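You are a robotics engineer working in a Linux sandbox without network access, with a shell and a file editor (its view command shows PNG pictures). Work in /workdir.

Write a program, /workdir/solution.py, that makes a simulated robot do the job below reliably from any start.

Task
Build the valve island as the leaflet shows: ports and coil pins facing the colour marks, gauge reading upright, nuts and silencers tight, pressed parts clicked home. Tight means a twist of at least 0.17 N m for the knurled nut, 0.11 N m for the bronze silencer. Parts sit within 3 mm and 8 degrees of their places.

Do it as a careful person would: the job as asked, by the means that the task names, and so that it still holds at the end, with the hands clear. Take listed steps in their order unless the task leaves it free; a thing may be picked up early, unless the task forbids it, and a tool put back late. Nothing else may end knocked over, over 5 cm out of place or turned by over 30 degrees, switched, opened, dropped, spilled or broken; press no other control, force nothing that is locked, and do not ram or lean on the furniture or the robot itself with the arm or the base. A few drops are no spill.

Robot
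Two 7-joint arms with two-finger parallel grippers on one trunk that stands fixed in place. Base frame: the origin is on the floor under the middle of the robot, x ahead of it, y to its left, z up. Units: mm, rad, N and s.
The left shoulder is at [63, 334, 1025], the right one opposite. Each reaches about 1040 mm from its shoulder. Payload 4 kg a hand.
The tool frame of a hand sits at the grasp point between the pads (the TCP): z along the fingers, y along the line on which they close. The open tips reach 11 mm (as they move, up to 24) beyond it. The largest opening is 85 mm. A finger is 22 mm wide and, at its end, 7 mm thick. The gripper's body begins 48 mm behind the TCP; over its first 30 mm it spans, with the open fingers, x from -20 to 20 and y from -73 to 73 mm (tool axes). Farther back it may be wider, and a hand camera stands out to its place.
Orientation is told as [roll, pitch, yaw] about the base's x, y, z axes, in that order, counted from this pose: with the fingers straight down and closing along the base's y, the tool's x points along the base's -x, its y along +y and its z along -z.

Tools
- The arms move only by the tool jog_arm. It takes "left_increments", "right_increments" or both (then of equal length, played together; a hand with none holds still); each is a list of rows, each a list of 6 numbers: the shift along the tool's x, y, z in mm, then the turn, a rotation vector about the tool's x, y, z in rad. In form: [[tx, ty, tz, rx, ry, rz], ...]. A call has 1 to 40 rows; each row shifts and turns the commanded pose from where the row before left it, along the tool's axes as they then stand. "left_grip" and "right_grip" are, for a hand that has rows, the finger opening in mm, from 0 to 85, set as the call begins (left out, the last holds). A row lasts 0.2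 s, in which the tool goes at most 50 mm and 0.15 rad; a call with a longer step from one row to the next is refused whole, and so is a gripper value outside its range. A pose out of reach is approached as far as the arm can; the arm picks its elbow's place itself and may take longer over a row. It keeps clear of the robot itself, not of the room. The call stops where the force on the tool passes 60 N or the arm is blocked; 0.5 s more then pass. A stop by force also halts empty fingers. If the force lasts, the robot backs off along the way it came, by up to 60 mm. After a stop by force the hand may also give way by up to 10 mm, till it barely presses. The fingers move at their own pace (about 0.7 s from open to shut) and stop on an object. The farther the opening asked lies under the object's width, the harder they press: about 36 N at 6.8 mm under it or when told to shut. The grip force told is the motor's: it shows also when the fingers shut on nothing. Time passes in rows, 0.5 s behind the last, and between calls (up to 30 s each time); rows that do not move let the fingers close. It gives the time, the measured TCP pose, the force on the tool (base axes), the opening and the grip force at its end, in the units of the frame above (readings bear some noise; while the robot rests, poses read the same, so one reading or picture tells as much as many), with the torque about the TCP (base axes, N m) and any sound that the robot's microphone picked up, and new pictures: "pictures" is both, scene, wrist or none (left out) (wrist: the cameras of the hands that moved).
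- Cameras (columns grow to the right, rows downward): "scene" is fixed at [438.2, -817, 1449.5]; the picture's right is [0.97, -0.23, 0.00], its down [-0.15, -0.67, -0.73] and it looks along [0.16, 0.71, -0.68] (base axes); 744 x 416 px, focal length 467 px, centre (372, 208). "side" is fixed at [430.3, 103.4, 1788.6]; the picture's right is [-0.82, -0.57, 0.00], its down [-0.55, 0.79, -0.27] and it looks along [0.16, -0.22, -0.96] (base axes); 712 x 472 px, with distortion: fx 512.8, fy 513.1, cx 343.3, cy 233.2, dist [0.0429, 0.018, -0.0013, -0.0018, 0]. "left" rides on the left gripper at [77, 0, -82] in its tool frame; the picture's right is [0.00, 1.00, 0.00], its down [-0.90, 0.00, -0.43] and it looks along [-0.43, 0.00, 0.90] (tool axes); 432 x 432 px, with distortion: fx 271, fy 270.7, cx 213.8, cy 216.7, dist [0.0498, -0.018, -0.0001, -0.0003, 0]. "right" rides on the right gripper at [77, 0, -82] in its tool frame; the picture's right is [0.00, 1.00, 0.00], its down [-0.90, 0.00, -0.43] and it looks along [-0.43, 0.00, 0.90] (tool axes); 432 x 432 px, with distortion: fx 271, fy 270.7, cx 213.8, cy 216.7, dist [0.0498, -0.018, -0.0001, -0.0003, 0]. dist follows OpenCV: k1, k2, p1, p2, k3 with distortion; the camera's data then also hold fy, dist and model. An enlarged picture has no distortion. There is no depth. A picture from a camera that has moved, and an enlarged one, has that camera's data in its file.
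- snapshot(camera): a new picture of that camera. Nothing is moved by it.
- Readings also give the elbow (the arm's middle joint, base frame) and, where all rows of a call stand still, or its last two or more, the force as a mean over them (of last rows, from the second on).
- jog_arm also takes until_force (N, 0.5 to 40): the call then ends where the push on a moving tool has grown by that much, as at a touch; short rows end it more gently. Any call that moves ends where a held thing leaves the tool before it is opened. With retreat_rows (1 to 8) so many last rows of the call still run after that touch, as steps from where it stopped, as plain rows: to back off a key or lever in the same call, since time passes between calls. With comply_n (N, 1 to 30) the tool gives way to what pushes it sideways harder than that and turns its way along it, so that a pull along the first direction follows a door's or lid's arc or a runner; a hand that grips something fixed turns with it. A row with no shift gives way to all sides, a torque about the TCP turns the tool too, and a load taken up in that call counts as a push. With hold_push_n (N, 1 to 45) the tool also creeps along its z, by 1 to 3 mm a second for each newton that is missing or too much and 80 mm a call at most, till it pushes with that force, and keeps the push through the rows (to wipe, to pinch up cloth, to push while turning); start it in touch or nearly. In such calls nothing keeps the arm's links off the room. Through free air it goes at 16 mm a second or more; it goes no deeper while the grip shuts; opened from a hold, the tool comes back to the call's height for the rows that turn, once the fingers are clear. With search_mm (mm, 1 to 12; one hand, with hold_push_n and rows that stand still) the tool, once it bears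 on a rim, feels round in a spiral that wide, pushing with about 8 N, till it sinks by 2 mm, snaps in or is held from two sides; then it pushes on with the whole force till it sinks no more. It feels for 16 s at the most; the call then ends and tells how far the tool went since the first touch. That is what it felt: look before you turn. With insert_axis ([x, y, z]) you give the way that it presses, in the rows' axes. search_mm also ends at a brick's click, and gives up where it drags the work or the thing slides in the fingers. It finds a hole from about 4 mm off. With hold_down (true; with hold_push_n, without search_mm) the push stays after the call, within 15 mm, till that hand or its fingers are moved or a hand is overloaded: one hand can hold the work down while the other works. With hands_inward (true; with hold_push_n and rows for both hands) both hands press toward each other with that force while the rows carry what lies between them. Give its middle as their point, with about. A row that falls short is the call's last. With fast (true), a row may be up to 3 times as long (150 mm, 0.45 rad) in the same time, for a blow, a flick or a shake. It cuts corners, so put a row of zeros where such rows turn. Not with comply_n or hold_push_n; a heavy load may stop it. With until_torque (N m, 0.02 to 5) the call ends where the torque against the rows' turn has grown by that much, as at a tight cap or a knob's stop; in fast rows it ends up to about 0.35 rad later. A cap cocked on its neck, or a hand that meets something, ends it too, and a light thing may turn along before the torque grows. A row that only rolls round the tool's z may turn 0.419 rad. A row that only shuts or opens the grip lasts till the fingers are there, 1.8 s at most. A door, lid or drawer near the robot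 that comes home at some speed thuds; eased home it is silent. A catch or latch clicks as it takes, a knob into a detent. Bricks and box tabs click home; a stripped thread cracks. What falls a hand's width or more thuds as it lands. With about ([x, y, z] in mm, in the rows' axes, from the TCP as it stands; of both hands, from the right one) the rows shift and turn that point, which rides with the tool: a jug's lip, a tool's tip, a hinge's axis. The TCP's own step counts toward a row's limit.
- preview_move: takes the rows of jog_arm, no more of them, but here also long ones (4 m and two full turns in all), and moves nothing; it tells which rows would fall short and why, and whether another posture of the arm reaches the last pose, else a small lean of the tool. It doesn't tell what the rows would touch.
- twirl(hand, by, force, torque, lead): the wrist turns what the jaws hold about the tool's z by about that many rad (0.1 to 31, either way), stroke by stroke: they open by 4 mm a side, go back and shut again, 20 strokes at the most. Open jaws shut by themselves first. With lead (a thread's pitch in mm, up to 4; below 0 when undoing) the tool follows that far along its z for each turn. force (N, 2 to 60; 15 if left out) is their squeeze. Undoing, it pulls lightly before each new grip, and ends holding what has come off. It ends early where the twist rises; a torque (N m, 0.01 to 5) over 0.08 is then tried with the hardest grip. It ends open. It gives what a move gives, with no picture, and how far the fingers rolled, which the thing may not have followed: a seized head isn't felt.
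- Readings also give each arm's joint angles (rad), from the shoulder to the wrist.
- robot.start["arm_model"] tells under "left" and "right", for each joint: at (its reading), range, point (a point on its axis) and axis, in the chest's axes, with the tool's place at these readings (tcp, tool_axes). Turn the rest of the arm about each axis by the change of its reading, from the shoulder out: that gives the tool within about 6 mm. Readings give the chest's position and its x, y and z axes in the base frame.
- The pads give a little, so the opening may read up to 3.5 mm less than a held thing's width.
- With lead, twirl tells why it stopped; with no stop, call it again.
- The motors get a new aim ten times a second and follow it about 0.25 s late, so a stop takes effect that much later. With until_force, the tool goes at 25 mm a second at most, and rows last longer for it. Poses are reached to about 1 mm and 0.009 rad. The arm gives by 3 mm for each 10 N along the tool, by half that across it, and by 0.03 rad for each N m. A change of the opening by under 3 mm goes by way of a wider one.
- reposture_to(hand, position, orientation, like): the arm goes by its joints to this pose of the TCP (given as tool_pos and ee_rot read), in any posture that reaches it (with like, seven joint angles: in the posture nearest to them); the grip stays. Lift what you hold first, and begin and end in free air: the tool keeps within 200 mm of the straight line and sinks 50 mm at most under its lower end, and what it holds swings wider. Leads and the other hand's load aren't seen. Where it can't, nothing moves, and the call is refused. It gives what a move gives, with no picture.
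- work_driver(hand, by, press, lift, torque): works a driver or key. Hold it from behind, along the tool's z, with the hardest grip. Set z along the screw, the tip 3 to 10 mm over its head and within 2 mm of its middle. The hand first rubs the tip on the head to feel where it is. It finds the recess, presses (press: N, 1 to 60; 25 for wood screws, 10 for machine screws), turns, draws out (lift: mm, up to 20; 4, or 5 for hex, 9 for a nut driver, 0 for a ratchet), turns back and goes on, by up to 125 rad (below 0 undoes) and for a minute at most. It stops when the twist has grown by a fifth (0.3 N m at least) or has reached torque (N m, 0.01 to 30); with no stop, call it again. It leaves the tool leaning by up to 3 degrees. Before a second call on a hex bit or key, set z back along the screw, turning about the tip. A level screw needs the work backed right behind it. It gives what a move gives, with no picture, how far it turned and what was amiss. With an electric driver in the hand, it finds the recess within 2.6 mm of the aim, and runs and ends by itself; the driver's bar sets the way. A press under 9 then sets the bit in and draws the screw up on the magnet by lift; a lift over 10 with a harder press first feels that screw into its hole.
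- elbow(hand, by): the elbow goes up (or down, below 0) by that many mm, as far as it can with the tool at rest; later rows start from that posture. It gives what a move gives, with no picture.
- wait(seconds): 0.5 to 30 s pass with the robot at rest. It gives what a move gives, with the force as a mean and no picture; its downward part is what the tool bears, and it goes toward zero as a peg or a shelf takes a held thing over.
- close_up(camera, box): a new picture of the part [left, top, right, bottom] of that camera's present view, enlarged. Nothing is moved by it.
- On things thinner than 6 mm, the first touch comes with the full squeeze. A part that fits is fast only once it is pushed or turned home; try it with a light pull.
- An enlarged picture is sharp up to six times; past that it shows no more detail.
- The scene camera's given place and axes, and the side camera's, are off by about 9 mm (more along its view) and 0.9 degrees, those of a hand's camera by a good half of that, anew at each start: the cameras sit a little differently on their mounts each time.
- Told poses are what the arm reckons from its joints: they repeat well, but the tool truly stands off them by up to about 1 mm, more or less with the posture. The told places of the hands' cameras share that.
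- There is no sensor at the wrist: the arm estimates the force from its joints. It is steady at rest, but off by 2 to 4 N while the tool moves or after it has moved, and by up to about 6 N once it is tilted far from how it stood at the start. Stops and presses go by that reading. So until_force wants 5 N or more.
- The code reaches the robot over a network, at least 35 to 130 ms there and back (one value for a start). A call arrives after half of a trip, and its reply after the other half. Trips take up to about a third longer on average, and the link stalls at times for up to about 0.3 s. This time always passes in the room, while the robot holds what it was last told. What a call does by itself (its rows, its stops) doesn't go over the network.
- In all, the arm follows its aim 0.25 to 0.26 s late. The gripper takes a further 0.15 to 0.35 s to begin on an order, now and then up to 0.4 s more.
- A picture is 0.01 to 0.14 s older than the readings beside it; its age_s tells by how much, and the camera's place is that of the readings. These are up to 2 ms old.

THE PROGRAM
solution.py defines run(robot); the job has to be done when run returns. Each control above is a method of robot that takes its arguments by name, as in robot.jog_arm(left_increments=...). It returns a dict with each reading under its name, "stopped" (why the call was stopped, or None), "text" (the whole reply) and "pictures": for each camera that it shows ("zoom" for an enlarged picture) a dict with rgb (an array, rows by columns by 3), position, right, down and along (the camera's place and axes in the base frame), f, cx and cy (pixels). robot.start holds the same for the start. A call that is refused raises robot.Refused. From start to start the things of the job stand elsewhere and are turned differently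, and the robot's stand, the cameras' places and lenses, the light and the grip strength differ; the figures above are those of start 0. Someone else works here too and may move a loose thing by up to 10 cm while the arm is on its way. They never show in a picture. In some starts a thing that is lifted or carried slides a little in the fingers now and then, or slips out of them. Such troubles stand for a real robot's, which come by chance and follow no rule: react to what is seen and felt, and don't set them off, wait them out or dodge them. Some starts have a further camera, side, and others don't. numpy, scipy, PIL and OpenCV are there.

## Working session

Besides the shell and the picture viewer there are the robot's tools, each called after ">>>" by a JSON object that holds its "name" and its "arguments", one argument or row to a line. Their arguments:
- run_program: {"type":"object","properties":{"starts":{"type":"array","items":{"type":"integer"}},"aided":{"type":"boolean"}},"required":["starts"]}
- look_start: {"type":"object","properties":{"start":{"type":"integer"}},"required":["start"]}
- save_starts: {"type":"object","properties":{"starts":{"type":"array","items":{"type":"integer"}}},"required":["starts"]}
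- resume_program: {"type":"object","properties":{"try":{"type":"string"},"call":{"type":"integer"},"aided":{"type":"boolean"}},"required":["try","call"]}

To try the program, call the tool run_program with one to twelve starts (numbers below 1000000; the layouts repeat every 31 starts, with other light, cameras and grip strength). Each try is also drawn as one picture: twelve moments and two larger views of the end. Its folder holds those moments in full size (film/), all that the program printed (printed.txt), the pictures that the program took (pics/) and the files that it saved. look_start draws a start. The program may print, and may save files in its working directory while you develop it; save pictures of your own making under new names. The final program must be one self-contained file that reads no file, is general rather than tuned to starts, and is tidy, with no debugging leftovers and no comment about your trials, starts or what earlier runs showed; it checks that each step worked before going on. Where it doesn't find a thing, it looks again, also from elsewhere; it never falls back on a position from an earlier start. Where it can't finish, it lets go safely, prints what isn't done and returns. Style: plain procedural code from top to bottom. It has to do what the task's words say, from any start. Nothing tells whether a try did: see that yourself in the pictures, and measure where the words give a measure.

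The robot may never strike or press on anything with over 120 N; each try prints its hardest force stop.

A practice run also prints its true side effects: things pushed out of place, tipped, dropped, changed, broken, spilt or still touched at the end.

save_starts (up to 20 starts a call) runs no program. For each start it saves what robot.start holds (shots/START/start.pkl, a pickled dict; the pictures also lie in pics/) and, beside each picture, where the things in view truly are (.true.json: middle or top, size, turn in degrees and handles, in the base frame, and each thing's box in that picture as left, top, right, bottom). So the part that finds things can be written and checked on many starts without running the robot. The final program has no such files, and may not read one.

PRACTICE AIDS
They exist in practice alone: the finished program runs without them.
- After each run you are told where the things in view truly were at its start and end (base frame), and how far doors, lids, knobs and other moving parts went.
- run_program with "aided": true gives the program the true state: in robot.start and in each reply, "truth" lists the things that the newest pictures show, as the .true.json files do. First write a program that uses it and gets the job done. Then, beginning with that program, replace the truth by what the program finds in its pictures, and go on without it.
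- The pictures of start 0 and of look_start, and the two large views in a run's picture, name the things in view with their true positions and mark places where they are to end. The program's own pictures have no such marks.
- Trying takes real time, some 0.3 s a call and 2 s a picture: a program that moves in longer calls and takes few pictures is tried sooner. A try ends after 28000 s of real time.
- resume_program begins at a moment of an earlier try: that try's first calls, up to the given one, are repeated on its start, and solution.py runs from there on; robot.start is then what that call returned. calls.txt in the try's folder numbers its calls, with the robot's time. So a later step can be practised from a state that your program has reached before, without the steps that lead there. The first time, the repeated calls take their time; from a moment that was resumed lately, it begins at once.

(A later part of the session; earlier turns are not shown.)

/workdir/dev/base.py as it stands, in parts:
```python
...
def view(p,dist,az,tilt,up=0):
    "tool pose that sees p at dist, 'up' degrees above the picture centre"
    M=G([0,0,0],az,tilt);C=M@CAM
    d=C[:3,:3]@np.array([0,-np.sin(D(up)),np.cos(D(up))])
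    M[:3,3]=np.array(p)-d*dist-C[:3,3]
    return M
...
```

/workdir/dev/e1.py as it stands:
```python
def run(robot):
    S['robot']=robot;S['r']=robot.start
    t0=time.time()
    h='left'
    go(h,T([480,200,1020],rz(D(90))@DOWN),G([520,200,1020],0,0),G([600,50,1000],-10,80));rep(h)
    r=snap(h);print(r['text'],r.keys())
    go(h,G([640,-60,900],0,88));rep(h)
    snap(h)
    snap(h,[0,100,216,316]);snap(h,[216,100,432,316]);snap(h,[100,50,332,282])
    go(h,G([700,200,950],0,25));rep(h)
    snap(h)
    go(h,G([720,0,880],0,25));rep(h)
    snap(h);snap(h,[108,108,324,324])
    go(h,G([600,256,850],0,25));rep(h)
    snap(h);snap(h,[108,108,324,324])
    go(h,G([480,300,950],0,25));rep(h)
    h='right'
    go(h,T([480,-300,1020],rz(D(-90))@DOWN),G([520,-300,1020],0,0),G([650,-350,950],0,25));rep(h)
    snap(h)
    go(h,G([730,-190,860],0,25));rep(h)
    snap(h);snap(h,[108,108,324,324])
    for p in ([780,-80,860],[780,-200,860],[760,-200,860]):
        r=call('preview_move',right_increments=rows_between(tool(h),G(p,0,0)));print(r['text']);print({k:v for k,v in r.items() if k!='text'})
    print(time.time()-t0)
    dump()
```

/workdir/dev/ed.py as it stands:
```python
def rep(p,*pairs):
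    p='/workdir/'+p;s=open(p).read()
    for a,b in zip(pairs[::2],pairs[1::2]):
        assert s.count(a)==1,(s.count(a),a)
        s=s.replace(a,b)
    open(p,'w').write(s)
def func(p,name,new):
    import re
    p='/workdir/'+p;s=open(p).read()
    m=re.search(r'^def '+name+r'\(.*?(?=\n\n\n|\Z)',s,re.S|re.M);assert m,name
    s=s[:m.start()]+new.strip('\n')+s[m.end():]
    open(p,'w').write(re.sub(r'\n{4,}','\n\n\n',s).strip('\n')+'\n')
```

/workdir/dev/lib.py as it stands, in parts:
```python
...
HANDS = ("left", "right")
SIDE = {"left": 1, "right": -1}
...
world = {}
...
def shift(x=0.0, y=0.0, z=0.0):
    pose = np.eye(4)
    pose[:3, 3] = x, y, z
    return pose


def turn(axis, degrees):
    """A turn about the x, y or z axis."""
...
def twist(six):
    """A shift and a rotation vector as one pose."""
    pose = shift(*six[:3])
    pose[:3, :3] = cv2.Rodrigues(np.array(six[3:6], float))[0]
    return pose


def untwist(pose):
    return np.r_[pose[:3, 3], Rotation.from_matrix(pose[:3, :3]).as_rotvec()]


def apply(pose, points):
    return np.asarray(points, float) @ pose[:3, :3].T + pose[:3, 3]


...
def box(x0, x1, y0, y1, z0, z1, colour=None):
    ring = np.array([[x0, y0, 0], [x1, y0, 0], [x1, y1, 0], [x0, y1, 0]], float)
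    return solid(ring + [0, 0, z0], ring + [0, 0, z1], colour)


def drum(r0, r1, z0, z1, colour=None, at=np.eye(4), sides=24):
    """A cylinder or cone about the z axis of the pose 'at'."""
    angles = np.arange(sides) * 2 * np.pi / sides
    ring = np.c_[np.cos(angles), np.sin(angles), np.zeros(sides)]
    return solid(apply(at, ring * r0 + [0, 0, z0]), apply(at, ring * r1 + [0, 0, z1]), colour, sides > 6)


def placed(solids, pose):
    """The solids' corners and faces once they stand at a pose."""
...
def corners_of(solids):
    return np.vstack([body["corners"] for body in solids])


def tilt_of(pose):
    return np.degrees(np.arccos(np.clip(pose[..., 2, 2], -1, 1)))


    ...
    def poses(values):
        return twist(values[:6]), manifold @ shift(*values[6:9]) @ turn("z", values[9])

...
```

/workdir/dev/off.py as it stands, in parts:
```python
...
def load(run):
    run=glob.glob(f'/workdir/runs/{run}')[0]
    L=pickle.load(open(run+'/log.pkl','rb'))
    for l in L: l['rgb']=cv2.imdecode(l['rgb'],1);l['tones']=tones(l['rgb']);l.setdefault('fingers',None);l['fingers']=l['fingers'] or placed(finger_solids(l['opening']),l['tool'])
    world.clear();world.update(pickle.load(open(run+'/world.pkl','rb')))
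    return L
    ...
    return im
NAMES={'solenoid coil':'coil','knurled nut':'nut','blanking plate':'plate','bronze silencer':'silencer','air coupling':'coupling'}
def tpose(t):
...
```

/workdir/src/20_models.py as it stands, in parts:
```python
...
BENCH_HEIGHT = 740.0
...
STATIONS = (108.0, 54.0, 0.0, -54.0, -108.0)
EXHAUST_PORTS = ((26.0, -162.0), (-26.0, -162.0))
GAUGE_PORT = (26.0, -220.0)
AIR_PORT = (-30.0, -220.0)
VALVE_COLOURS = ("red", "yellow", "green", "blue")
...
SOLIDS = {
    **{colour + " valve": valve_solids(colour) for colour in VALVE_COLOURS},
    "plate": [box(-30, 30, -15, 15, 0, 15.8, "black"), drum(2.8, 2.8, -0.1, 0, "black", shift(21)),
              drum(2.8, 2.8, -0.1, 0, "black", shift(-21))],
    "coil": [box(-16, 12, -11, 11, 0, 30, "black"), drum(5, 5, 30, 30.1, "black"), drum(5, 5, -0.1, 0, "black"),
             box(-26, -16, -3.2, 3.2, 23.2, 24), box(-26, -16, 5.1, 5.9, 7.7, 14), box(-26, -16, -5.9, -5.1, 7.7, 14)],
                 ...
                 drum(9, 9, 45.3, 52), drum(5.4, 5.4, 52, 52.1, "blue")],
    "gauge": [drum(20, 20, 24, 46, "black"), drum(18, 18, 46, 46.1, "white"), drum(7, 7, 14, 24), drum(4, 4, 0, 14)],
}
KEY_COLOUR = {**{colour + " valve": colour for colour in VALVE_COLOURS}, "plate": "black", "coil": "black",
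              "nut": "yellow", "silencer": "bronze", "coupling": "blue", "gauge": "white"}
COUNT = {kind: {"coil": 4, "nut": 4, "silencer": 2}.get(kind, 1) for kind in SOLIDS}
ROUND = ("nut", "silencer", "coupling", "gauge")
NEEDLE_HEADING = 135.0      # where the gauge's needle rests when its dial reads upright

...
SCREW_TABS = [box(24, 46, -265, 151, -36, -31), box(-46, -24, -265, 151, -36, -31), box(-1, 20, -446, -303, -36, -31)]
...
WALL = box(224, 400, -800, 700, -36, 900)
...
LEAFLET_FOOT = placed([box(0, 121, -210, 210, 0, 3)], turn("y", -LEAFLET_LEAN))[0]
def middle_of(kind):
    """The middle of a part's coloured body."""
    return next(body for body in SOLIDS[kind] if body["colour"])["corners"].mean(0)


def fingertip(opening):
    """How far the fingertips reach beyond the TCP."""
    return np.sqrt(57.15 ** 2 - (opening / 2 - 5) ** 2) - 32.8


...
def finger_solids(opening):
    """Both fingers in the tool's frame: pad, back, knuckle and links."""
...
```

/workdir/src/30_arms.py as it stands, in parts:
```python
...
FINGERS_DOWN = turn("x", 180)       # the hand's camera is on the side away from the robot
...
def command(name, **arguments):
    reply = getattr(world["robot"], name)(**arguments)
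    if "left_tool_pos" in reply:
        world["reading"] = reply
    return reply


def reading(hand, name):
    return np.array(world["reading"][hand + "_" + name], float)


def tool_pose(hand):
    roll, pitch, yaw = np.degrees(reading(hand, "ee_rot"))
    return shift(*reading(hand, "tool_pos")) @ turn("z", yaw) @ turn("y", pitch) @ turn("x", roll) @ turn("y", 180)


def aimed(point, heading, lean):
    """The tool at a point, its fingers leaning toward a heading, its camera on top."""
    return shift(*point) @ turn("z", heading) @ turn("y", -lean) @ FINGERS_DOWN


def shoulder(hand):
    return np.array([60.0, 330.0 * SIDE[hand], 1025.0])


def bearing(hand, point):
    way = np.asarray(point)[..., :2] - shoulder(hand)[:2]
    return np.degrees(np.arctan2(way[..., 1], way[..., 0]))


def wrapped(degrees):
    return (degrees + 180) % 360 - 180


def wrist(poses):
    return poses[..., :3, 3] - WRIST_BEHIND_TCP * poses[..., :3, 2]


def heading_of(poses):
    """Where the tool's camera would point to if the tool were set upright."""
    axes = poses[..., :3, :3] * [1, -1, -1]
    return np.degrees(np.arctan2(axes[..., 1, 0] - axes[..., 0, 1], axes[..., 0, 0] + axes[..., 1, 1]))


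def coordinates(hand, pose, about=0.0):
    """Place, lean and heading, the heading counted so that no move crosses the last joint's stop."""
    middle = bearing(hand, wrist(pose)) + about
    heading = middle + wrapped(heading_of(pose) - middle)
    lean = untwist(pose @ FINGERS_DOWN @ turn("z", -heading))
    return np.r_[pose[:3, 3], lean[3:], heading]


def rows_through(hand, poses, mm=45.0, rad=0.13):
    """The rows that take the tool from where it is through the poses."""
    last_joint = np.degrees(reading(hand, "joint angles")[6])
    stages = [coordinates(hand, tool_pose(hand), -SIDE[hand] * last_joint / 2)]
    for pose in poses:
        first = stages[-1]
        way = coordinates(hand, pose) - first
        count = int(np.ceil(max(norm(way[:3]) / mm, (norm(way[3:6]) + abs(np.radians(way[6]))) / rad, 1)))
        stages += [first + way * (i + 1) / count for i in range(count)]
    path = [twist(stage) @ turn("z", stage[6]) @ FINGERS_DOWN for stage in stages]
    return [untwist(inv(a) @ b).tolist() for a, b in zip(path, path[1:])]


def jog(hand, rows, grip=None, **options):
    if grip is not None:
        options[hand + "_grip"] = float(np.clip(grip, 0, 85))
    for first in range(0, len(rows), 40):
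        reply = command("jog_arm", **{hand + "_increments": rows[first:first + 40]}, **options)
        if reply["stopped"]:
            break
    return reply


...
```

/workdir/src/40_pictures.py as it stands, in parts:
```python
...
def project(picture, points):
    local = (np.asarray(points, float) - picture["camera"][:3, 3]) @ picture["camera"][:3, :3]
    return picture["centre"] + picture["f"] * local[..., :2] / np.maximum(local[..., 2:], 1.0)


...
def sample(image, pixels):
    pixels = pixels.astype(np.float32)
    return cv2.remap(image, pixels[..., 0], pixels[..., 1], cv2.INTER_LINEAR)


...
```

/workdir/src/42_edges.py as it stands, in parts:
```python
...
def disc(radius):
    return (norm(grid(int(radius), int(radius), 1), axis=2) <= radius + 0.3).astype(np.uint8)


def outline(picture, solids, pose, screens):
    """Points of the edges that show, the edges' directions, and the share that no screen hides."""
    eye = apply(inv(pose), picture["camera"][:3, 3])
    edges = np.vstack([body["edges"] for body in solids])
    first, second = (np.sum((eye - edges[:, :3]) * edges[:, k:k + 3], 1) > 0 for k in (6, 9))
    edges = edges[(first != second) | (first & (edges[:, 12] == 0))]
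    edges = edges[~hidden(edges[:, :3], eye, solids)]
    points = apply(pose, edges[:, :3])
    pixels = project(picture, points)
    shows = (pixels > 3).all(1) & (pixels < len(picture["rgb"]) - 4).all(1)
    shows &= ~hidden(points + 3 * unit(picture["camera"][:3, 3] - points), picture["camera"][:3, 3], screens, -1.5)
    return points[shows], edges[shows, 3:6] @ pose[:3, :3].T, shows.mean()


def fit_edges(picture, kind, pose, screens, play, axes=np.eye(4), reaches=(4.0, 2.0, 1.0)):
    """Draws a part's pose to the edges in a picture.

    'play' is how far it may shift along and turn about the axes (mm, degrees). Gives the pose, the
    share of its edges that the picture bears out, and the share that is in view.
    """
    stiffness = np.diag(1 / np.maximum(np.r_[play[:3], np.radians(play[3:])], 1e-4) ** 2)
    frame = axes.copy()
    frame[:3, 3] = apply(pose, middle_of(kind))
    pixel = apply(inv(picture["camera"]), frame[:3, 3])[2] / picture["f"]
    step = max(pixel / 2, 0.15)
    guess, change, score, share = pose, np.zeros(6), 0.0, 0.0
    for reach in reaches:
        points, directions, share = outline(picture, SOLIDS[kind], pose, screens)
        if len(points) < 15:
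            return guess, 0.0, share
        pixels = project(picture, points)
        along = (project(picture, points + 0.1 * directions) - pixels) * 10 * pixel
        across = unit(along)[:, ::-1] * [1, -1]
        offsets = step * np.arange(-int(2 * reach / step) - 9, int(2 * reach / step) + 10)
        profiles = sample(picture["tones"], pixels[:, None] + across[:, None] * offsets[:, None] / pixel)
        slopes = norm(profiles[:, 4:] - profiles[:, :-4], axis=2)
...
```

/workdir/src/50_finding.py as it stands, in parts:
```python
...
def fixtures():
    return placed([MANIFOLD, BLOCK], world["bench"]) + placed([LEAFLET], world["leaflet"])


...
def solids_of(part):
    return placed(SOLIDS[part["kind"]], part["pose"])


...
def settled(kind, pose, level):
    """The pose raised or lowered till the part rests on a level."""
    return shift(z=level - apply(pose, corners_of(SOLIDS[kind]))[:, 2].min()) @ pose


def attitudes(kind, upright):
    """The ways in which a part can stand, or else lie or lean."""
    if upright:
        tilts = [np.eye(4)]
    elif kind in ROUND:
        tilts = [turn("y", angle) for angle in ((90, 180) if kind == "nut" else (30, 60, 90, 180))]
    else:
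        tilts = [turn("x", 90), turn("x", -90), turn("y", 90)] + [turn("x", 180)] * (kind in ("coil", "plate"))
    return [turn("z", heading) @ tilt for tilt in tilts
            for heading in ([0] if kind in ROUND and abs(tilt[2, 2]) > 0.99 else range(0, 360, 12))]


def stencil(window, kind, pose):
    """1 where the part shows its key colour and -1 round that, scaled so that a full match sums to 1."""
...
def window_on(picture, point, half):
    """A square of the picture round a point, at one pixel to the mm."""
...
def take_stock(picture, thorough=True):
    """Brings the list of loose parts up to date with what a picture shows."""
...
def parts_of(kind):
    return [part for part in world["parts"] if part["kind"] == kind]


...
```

View /workdir/pics/m.png

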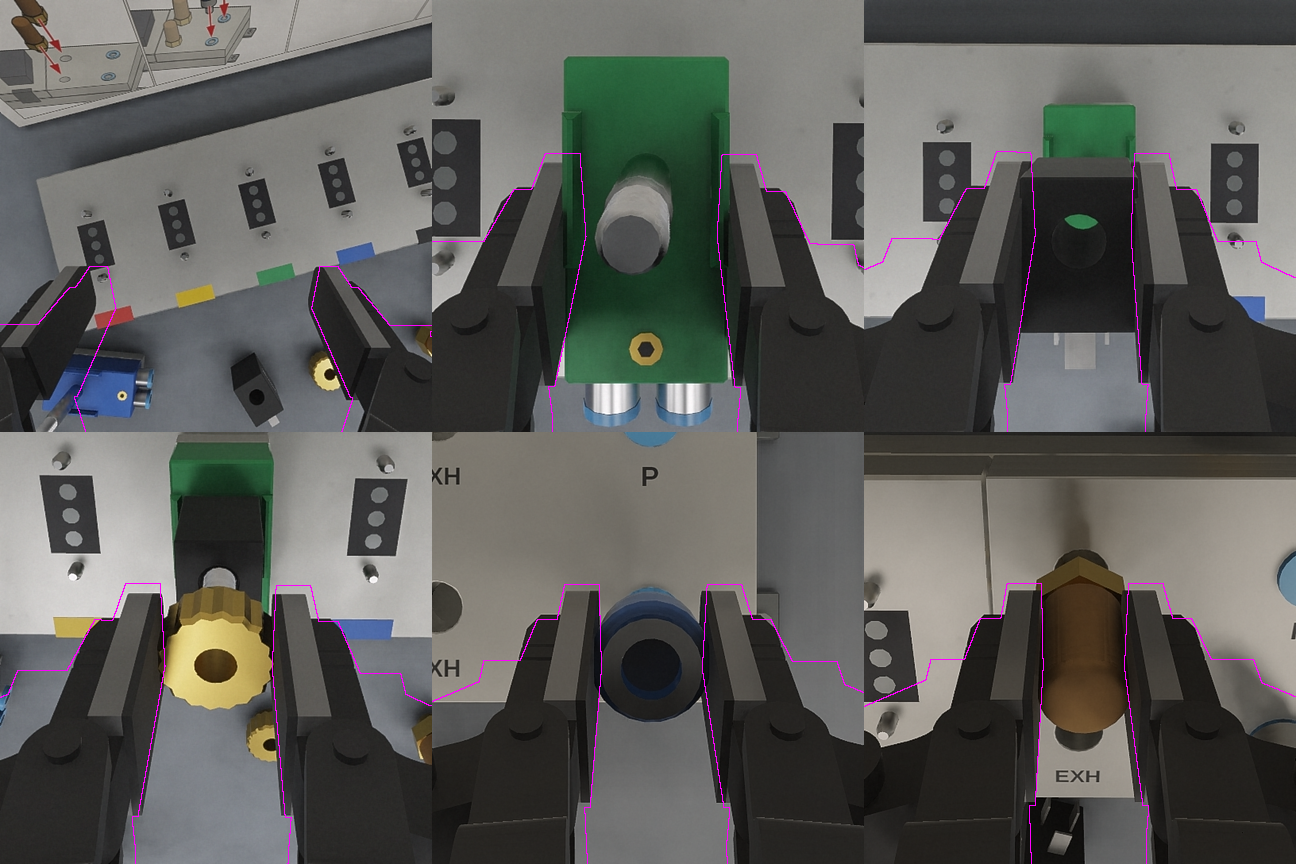

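```bash
cd /workdir && cat > t.py <<'E'
import sys;sys.path.insert(0,'dev')
from ed import *
rep('src/42_edges.py','''def fit_edges(picture, kind, pose, screens, play, axes=np.eye(4), reaches=(4.0, 2.0, 1.0)):
    """Draws a part's pose to the edges in a picture.

    'play' is how far it may shift along and turn about the axes (mm, degrees). Gives the pose, the
    share of its edges that the picture bears out, and the share that is in view.''',
'''def fit_edges(picture, solids, pose, screens, frame, play, reaches=(4.0, 2.0, 1.0)):
    """Draws a thing's pose to the edges in a picture.

    'play' is how far it may shift along and turn about the frame's axes (mm, degrees). Gives the
    pose, the share of its edges that the picture bears out, and the share that is in view.''',
'''    frame = axes.copy()
    frame[:3, 3] = apply(pose, middle_of(kind))
''','','SOLIDS[kind], pose, screens','solids, pose, screens')
func('src/50_finding.py','examine','''
def read_needle(picture, pose):
    """The gauge's pose, turned about its stem as its red needle shows."""
    angles = np.radians(np.arange(360))[:, None]
    radii = np.arange(4.0, 13.0, 0.5)
    dial = np.dstack([radii * np.cos(angles), radii * np.sin(angles), np.full((360, len(radii)), DIAL_HEIGHT)])
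    redness = (sample(picture["tones"], project(picture, apply(pose, dial))) @ [1, -0.55, -0.55]).mean(1)
    redness = sum(np.roll(redness, step) * (6 - abs(step)) for step in range(-5, 6))
    return pose @ turn("z", redness.argmax() - NEEDLE_HEADING)


def examine(picture, maps, kind, pose, level, screens, reaches=(4.0, 2.0, 1.0)):
    """Fits a part that rests near this pose, and scores it by its edges and colour."""
    sway = 10 * (kind in ROUND and 10 < tilt_of(pose) < 80)
    pose, edges, share = fit_edges(picture, SOLIDS[kind], pose, screens, shift(*apply(pose, middle_of(kind))),
                                   [6, 6, 0, sway, sway, 12], reaches)
    if kind in ROUND:
        heading = np.degrees(np.arctan2(pose[1, 2], pose[0, 2])) if abs(pose[2, 2]) < 0.999 else 0
        pose = shift(*pose[:3, 3]) @ turn("z", heading) @ turn("y", tilt_of(pose))
    pose = settled(kind, pose, level)
    if kind == "gauge":
        pose = read_needle(picture, pose)
    window = window_on(picture, apply(pose, middle_of(kind)), 45)
    colour = float(np.sum(stencil(window, kind, pose) * sample(maps[KEY_COLOUR[kind]], window["pixels"])))
    return {"kind": kind, "pose": pose, "level": level, "score": edges * max(colour, 0), "share": share,
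            "range": window["f"], "fitted": False, "edges": edges, "dbg": (edges, colour)}
''')
rep('src/20_models.py','NEEDLE_HEADING =','DIAL_HEIGHT = 42.0\nNEEDLE_HEADING =','drum(20, 20, 24, 46, "black"), drum(18, 18, 46, 46.1, "white"), drum(7, 7, 14, 24), drum(4, 4, 0, 14)','drum(20, 20, 22, 42, "black"), drum(18.3, 18.3, 42, 42.1, "white"), drum(7, 7, 14, 22), drum(5, 5, 0, 14)')
E
python3 t.py
cat > src/60_planning.py <<'E'
# ---------------------------------------------------------------- room to move

MAP_CORNER = np.array([250.0, -800.0])
MAP_SIZE = (850, 1500)                      # cells of 1 mm
MARGINS = (1, 2, 4, 7, 11, 16)


def draw_heights(heights, solids):
    """Raises a map of heights to the tops of the solids."""
    for body in solids:
        low = np.clip(np.floor(body["corners"][:, :2].min(0) - MAP_CORNER), 0, MAP_SIZE).astype(int)
        high = np.clip(np.ceil(body["corners"][:, :2].max(0) - MAP_CORNER) + 1, 0, MAP_SIZE).astype(int)
        cells = np.dstack(np.mgrid[low[0]:high[0], low[1]:high[1]]) + MAP_CORNER
        upward = body["normals"][:, 2] + 1e-6
        levels = (body["offsets"] - cells @ body["normals"][:, :2].T) / upward
        top, bottom = levels[..., upward > 0].min(2), levels[..., upward < 0].max(2)
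        patch = heights[low[0]:high[0], low[1]:high[1]]
        patch[:] = np.maximum(patch, np.where(top > bottom, top, 0))
    return heights


def map_terrain(without=None):
    """Maps how high things stand on the bench, once for each margin round them."""
    if "fixed heights" not in world:
        fixed = fixtures() + placed(SCREW_TABS + [WALL], world["bench"]) + placed([LEAFLET_FOOT], world["leaflet"])
        world["fixed heights"] = draw_heights(np.full(MAP_SIZE, BENCH_HEIGHT, np.float32), fixed)
    heights = draw_heights(world["fixed heights"].copy(),
                           [body for part in world["parts"] if part is not without for body in solids_of(part)])
    layers = []
    for before, margin in zip((0,) + MARGINS, MARGINS):
        heights = cv2.dilate(heights, disc(margin - before))
        layers.append(heights + 1 + 0.4 * margin)
    world["terrain"] = np.array(layers)


def skin(solids, spacing):
    """Points all over bodies that have four corners below and four above."""
    points = []
    for body in solids:
        cube = body["corners"][[0, 1, 3, 2, 4, 5, 7, 6]].reshape(2, 2, 2, 3)
        for axis in range(3):
            first, last = np.moveaxis(cube, axis, 0)
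            count = int(np.ceil(norm(last - first, axis=-1).max() / spacing)) + 1
            cube = np.linspace(first, last, count, axis=axis)
        outer = np.pad(np.zeros(np.subtract(cube.shape[:3], 2), bool), 1, constant_values=True)
        points.append(cube[outer])
    return np.vstack(points)


def hand_cloud(opening):
    """Points on the hand in the tool's frame, each with the least margin that it has to keep."""
    fingers = finger_solids(opening)
    half = len(fingers) // 2
    groups = [skin(fingers[:2] + fingers[half:half + 2], 6), skin(fingers[2:half] + fingers[half + 2:], 10),
              np.vstack([skin(HAND_BOXES, 18), HAND_RINGS])]
    return np.vstack(groups), np.repeat([0, 1, 3], [len(group) for group in groups])


def depth_in_terrain(poses, points, layers):
    """How deep the deepest of the points lies in the terrain, for each pose."""
    spots = points @ poses[:, :3, :3].transpose(0, 2, 1) + poses[:, None, :3, 3]
    cells = np.clip(spots[..., :2] - MAP_CORNER + 0.5, 0, np.subtract(MAP_SIZE, 1)).astype(int)
    return (world["terrain"][layers, cells[..., 0], cells[..., 1]] - spots[..., 2]).max(1)


def crowding(poses, opening):
    """A cost for how little room the hand has at each pose; infinite where it has none."""
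    points, layers = hand_cloud(opening)
    costs = np.full(len(poses), np.inf)
    left = np.flatnonzero(depth_in_terrain(poses, points[::9], layers[::9]) < 0)
    for extra, cost in enumerate((5.0, 1.5, 0.0)):
        left = left[depth_in_terrain(poses[left], points, layers + extra) < 0]
        costs[left] = cost
    return costs


def strain(hand, poses, rise=70.0):
    """A cost for how awkward each pose is to reach and to rise from; infinite where out of reach."""
    stretch = np.maximum(*(norm(wrist(poses) + [0, 0, z] - shoulder(hand), axis=-1) for z in (0, rise)))
    turned = abs(wrapped(heading_of(poses) - bearing(hand, wrist(poses))))
    crossed = np.maximum(-SIDE[hand] * wrist(poses)[..., 1], 0)
    costs = (np.maximum(stretch - 620, 0) / 60) ** 2 + (turned / 80) ** 2 + (crossed / 120) ** 2
    return np.where((stretch > 300) & (stretch < 712) & (turned < 150) & (crossed < 200), costs, np.inf)


def route(hand, start, end, opening, load=None):
    """Poses that lead the hand, and the points of its load, from start to end over all that is between."""
    points, layers = hand_cloud(opening)
    points = points if load is None else np.vstack([points, load])
    front = world["bench"][0, 3] - 40
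    options = []
    for stops in ([start, end], [start, *(shift(min(front - pose[0, 3], 0)) @ pose for pose in (start, end)), end]):
        path = np.array(path_through(hand, stops, 10.0, 0.08))
        ends = np.minimum(*(norm(path[:, :2, 3] - pose[:2, 3], axis=1) + 60 * norm(path[:, :3, :3] - pose[:3, :3], axis=(1, 2))
                            for pose in (start, end)))
        layers = np.clip(ends // 8, 0, 4).astype(int)[:, None]
        height = np.max(path[:, 2, 3] + depth_in_terrain(path, points, layers)) + 15
        raised = [shift(z=max(height - pose[2, 3], 0)) @ pose for pose in stops]
        options.append((max(height, min(start[2, 3], end[2, 3])) + 40 * len(stops), raised + [end]))
    return min(options, key=lambda option: option[0])[1]


def in_reach(hand, poses):
    """Asks the robot whether the tool can go through the poses."""
    for mm in (60.0, 120.0, 250.0, 500.0):
        rows = rows_through(hand, poses, mm, mm / 300)
        if len(rows) <= 40:
            break
    try:
        return "every row is in reach" in command("preview_move", **{hand + "_increments": rows})["text"]
    except world["robot"].Refused:
        return False


# ---------------------------------------------------------------- grasps

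def grasp_table(kind):
    """All ways to hold a part: the tool's pose in the part's frame, the width held, and a cost."""
    grasps = []
    for (x, tip_z), headings, width, cost in HOLDS[kind.split()[-1]]:
        for heading in headings:
            for lean in range(-50, 61, 10):
                best = float(np.clip(lean / 5, -5, 5))
                z = max(tip_z, 2.8 + 11 * abs(np.sin(np.radians(lean))))
                for ahead in sorted({best, -1.5 * np.sign(lean), 7.0 * np.sign(lean + 1)}):
                    axes = shift(x) @ turn("z", heading)
                    grasps.append({"tool": axes @ aimed([ahead, 0, z], 0, lean) @ shift(z=-fingertip(width)),
                                   "axes": axes, "width": width,
                                   "cost": cost + ((lean - 15) / 28) ** 2 + abs(ahead - best) / 4})
    return grasps


def symmetries(kind):
    """The turns that leave a part as it was."""
    step = {"nut": 10, "silencer": 10, "coupling": 10, "plate": 180}.get(kind, 360)
    return np.array([turn("z", angle) for angle in range(0, 360, step)])


def stances(kind, pose, wanted=None):
    """For each hand and grasp of a part at a pose: the least cost, the tool's pose and the opening."""
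    grasps = GRASPS[kind]
    tools = pose @ symmetries(kind)[None] @ np.array([grasp["tool"] for grasp in grasps])[:, None]
    widths = np.array([grasp["width"] for grasp in grasps])
    strains = np.array([strain(hand, tools) for hand in HANDS])
    usable = np.isfinite(strains).any(0) & (tools[..., 2, 2] < -0.45) & (abs(tools[..., 2, 1]) < 0.6)
    if wanted is not None:
        usable &= wanted[:, None]
    room, openings = np.full(usable.shape, np.inf), np.zeros(usable.shape)
    for width in np.unique(widths):
        chosen = usable & (widths == width)[:, None]
        if chosen.any():
            costs = np.array([crowding(tools[chosen] @ shift(z=fingertip(width) - fingertip(width + gap)), width + gap)
                              + cost for gap, cost in GAPS])
            costs[:, np.isinf(costs[-1])] = np.inf
            room[chosen], openings[chosen] = costs.min(0), width + np.array(GAPS)[costs.argmin(0), 0]
    best = (strains + room).argmin(2)
    rows = np.arange(len(grasps))
    return {"pose": pose, "cost": (strains + room).min(2), "tool": tools[rows, best], "opening": openings[rows, best]}


def leg_costs(kind, first, second):
    return first["cost"] + second["cost"] + [grasp["cost"] for grasp in GRASPS[kind]]


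def free_spots():
    """The roomiest places in front of the manifold: to the left, in the middle and to the right."""
    taken = world["terrain"][0] > BENCH_HEIGHT + 3
    x, y = np.mgrid[:MAP_SIZE[0], :MAP_SIZE[1]] + MAP_CORNER[:, None, None]
    taken |= x < world["bench"][0, 3] - 240
    room = np.minimum(cv2.distanceTransform(np.uint8(~taken), cv2.DIST_L2, 3), 75)
    spots = []
    for middle in (220, 0, -220):
        cell = np.argmax(room - 0.12 * np.hypot(x - 520, 0.7 * (y - middle)) - 1000 * (room < 48))
        spots.append((x.flat[cell], y.flat[cell]))
    return spots


def plan_legs(part, goal):
    """Ways to carry a part to its goal, or else to where it can be taken anew; the best first."""
    kind = part["kind"]
    map_terrain(part)
    here, there = stances(kind, part["pose"]), stances(kind, goal)
    targets, beyond = [there], [0.0]
    if leg_costs(kind, here, there).min() > REGRASP_COST + 3 and np.isfinite(here["cost"]).any():
        for upright in (True, False):
            rests = [rest for rest in attitudes(kind, upright, 30) if upright or abs(rest[2, 2]) < 0.1]
            for spot in free_spots():
                for rest in rests:
                    pose = settled(kind, shift(*spot) @ rest @ shift(*-middle_of(kind)), BENCH_HEIGHT)
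                    stop = stances(kind, pose)
                    beyond.append(min(leg_costs(kind, stop, target).min() + cost
                                      for target, cost in zip(targets, beyond)) + REGRASP_COST)
                    targets.append(stop)
            if any(np.isfinite(leg_costs(kind, here, target).min() + cost) for target, cost in zip(targets, beyond)):
                break
    costs = np.array([leg_costs(kind, here, target) + cost for target, cost in zip(targets, beyond)])
    legs = []
    for t, h, g in zip(*np.unravel_index(np.argsort(costs, axis=None)[:60], costs.shape)):
        if np.isfinite(costs[t, h, g]):
            legs.append({"cost": costs[t, h, g], "hand": HANDS[h], "grasp": GRASPS[kind][g], "last": t == 0,
                         "from": here["tool"][h, g], "opening": here["opening"][h, g],
                         "to": targets[t]["tool"][h, g], "release": targets[t]["opening"][h, g]})
    return legs


GAPS = ((14.0, 0.0), (9.0, 0.7), (5.0, 2.5))        # how much wider than the part the fingers open, and the cost
REGRASP_COST = 6.0
# Where a part can be held: (x, height of the fingertips), the tool's headings, the width, a cost.
HOLDS = {"valve": [((-3, 8), (0, 180), 30.0, 0.0), ((8, 40), range(0, 360, 15), 9.0, 3.0)],
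         "plate": [((0, 3), (0,), 30.0, 0.0), ((0, 3), (90,), 60.0, 1.0)],
         "coil": [((-1, 10), (0, 180), 22.0, 0.0), ((-7, 6), (90, 270), 38.0, 6.0)],
         "nut": [((0, 3), (0,), 24.0, 0.0)],
         "silencer": [((0, 21), (0,), 19.0, 0.0)],
         "coupling": [((0, 27), (0,), 23.0, 0.0)],
         "gauge": [((0, 26), range(0, 360, 15), 40.0, 0.0)]}
GRASPS = {kind: grasp_table(kind) for kind in SOLIDS}
E
cat >> src/20_models.py <<'E'


# The rest of the hand: palm, cable box, camera, the wrist's own camera; and rings round the last link.
HAND_BOXES = [box(-32, 32, -68, 68, -95, -72), box(-56, -37, -20, 20, -118, -82), box(37, 97, -17, 17, -118, -80),
              box(40, 85, -47, 47, -170, -138)]
HAND_RINGS = corners_of([drum(46, 50, z, z - 15, sides=14) for z in range(-95, -380, -30)])
E
cat > t.py <<'E'
import sys;sys.path.insert(0,'dev')
from ed import *
func('src/30_arms.py','rows_through','''
def path_through(hand, poses, mm, rad, about=0.0):
    """The poses, with steps of at most mm and rad filled in between."""
    stages = [coordinates(hand, poses[0], about)]
    for pose in poses[1:]:
        first = stages[-1]
        way = coordinates(hand, pose) - first
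        count = int(np.ceil(max(norm(way[:3]) / mm, (norm(way[3:6]) + abs(np.radians(way[6]))) / rad) - 1e-6))
        stages += [first + way * (i + 1) / count for i in range(count)]
    return [twist(stage) @ turn("z", stage[6]) @ FINGERS_DOWN for stage in stages]


def rows_of(path):
    return [untwist(inv(a) @ b).tolist() for a, b in zip(path, path[1:])]


def rows_through(hand, poses, mm=45.0, rad=0.13):
    """The rows that take the tool from where it is through the poses."""
    last_joint = np.degrees(reading(hand, "joint angles")[6])
    return rows_of(path_through(hand, [tool_pose(hand), *poses], mm, rad, -SIDE[hand] * last_joint / 2))
''')
rep('src/50_finding.py','def attitudes(kind, upright):','def attitudes(kind, upright, step=12):','range(0, 360, 12))]','range(0, 360, step))]')
E
python3 t.py; ./mk.sh; cat > dev/tplan.py <<'E'
import sys;sys.path.insert(0,'dev')
from off import *
D=pickle.load(open('dev/surv.pkl','rb'))
ST=[(c+' valve',0,y,0) for c,y in zip(VALVE_COLOURS,STATIONS)]+[('plate',0,-108,0)]+[('coil',8,y,28) for y in STATIONS[:4]]+[('nut',8,y,58) for y in STATIONS[:4]]+[('silencer',*p,-7.7) for p in EXHAUST_PORTS]+[('gauge',*GAUGE_PORT,-12),('coupling',*AIR_PORT,-12)]
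def hl(T): h=heading_of(T);return f"{h:.0f}/{np.degrees(np.arcsin((turn('z',-h)@T)[0,2])):.0f}"
for s in map(int,sys.argv[1:]):
    L,w=D[s];world.clear();world.update(w);world['parts']=[]
    S=[l for l in L if l['tag']=='survey']
    for l in S: take_stock(l,False)
    for l in S:
        if any(len(parts_of(k))<COUNT[k] for k in SOLIDS): take_stock(l)
    t=time.time();o=[]
    for k,x,y,z in ST:
        goal=world['bench']@shift(x,y,z)
        c=[(plan_legs(p,goal),p) for p in parts_of(k) if not p['fitted']]
        c=[(l[0],p) for l,p in c if l]
        if not c: o.append(k+' NONE');continue
        l,p=min(c,key=lambda a:a[0]['cost'])
        o.append(f"{k[:6]} {l['hand'][0]} c{l['cost']:.1f} w{l['grasp']['width']:.0f}+{l['opening']-l['grasp']['width']:.0f}/{l['release']-l['grasp']['width']:.0f} {hl(l['from'])}>{hl(l['to'])} h{route(l['hand'],l['from'],l['to'],30)[0][2,3]:.0f}"+('' if l['last'] else ' STAGE'))
        p.update(pose=goal,fitted=True)
    print(s,round(time.time()-t),'s',' | '.join(o))
E
(python3 dev/tplan.py 0 4 & python3 dev/tplan.py 5 14 15; wait)
```

```text
0 41 s red va r c2.3 w30+14/14 92/40>0/40 h823 | yellow l c2.1 w30+14/9 12/20>0/20 h890 | green  r c3.7 w30+14/9 62/40>0/40 h881 | blue v l c4.3 w30+14/9 -38/40>0/40 h891 | plate r c2.3 w30+14/9 -22/20>0/20 h822 | coil l c4.8 w22+14/14 83/20>0/20 h872 | coil r c5.9 w22+14/14 127/30>0/30 h886 | coil r c4.6 w22+14/14 -123/20>0/20 h889 | coil l c15.6 w38+14/14 1/30>-30/30 h786 STAGE | nut l c0.3 w24+14/14 -20/30>-20/30 h875 | nut r c0.8 w24+14/14 20/30>30/30 h892 | nut r c0.4 w24+14/14 10/30>20/30 h881 | nut r c4.3 w24+14/14 60/30>20/30 h889 | silenc r c0.3 w19+14/14 -0/30>10/30 h822 | silenc r c0.0 w19+14/14 -10/20>10/20 h822 | gauge r c2.2 w40+14/14 -73/30>15/30 h823 | coupli r c0.0 w23+14/14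 20/20>10/20 h821
4 56 s red va l c5.7 w9+14/14 78/20>-60/20 h854 | yellow l c5.8 w9+14/14 90/20>-60/20 h866 | green  l c5.8 w9+14/14 108/30>-60/30 h895 | blue v l c5.0 w9+14/14 34/30>-60/30 h893 | plate r c3.2 w60+14/14 -8/30>90/30 h830 | coil l c0.4 w22+14/14 -50/20>0/20 h892 | coil r c3.0 w22+14/14 -16/20>0/20 h888 | coil l c7.6 w22+14/14 10/-30>-180/-30 h888 | coil l c16.1 w38+14/14 -16/50>-0/50 h804 STAGE | nut l c0.0 w24+14/14 -40/20>-20/20 h889 | nut r c0.5 w24+14/14 -10/30>30/30 h892 | nut r c0.5 w24+14/14 -10/30>30/30 h892 | nut r c0.3 w24+14/14 -0/20>20/20 h883 | silenc r c0.0 w19+14/14 -10/20>20/20 h830 | silenc r c3.2 w19+14/14 90/20>20/20 h828 | gauge r c5.3 w40+14/14 -6/-10>120/-10 h843 | coupli r c0.0 w23+14/14 30/10>10/10 h822
5 49 s red va l c0.8 w30+14/14 63/20>0/20 h822 | yellow l c0.9 w30+14/9 2/20>0/20 h884 | green  l c3.0 w30+14/9 -113/20>0/20 h850 | blue v l c2.3 w30+14/9 -68/20>0/20 h888 | plate r c3.1 w30+14/14 93/20>0/20 h838 | coil l c2.4 w22+14/14 106/20>0/20 h890 | coil l c4.5 w22+9/14 -101/10>0/10 h888 | coil r c7.0 w22+14/14 176/20>0/20 h886 | coil l c10.3 w22+14/14 39/0>-90/-0 h881 STAGE | nut l c0.1 w24+14/14 -40/20>-20/20 h887 | nut r c0.4 w24+14/14 20/30>30/30 h892 | nut r c0.3 w24+14/14 10/30>30/30 h892 | nut r c1.4 w24+14/14 30/40>20/40 h873 | silenc r c0.0 w19+14/14 -0/20>20/20 h822 | silencer NONE | gauge r c5.5 w40+14/14 45/20>-60/20 h823 | coupli r c0.0 w23+14/14 10/10>10/10 h820
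14 70 s red va l c6.9 w9+14/14 106/20>-59/20 h823 | yellow l c1.7 w30+14/9 24/20>1/20 h885 | green  l c8.9 w30+14/14 42/20>-90/20 h787 STAGE | blue v l c4.4 w9+14/14 -1/40>-14/40 h890 | plate r c2.5 w30+14/9 33/20>1/20 h821 | coil l c0.9 w22+14/14 -75/20>1/20 h849 | coil r c2.3 w22+14/14 91/20>1/20 h887 | coil r c2.6 w22+9/14 -90/20>1/20 h889 | coil l c7.4 w22+14/14 -11/10>-90/10 h785 STAGE | nut l c0.3 w24+14/14 -40/20>-19/20 h885 | nut r c0.3 w24+14/14 -0/30>21/30 h888 | nut r c0.1 w24+14/14 -20/20>21/20 h891 | nut r c0.0 w24+14/14 -10/20>21/20 h885 | silenc r c0.0 w19+14/14 -20/20>11/20 h821 | silenc r c0.0 w19+14/14 10/10>11/10 h821 | gauge r c1.6 w40+14/14 21/40>31/40 h870 | coupling NONE
15 48 s red va l c1.2 w30+14/14 -94/10>0/10 h822 | yellow l c8.4 w9+14/14 130/-10>-60/-10 h855 | green  l c5.9 w30+14/9 1/-20>-180/-20 h849 | blue v l c4.5 w9+14/14 79/10>-75/10 h891 | plate r c1.7 w60+14/14 5/10>90/10 h822 | coil l c0.2 w22+14/14 -54/20>0/20 h890 | coil l c2.8 w22+14/14 -119/-0>0/-0 h890 | coil r c3.4 w22+14/14 149/20>0/20 h889 | coil l c7.7 w22+14/14 -26/20>-90/20 h888 STAGE | nut l c0.0 w24+14/14 -50/20>-10/20 h890 | nut r c0.5 w24+14/14 20/20>50/20 h892 | nut r c0.8 w24+14/14 -0/40>40/40 h899 | nut r c1.8 w24+14/14 10/30>30/30 h890 | silenc r c0.9 w19+14/14 80/10>20/10 h822 | silenc r c1.0 w19+14/14 60/20>20/20 h822 | gauge r c0.4 w40+14/14 25/10>-15/10 h822 | coupli r c13.0 w23+9/14 164/-19>-80/-50 h860
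```

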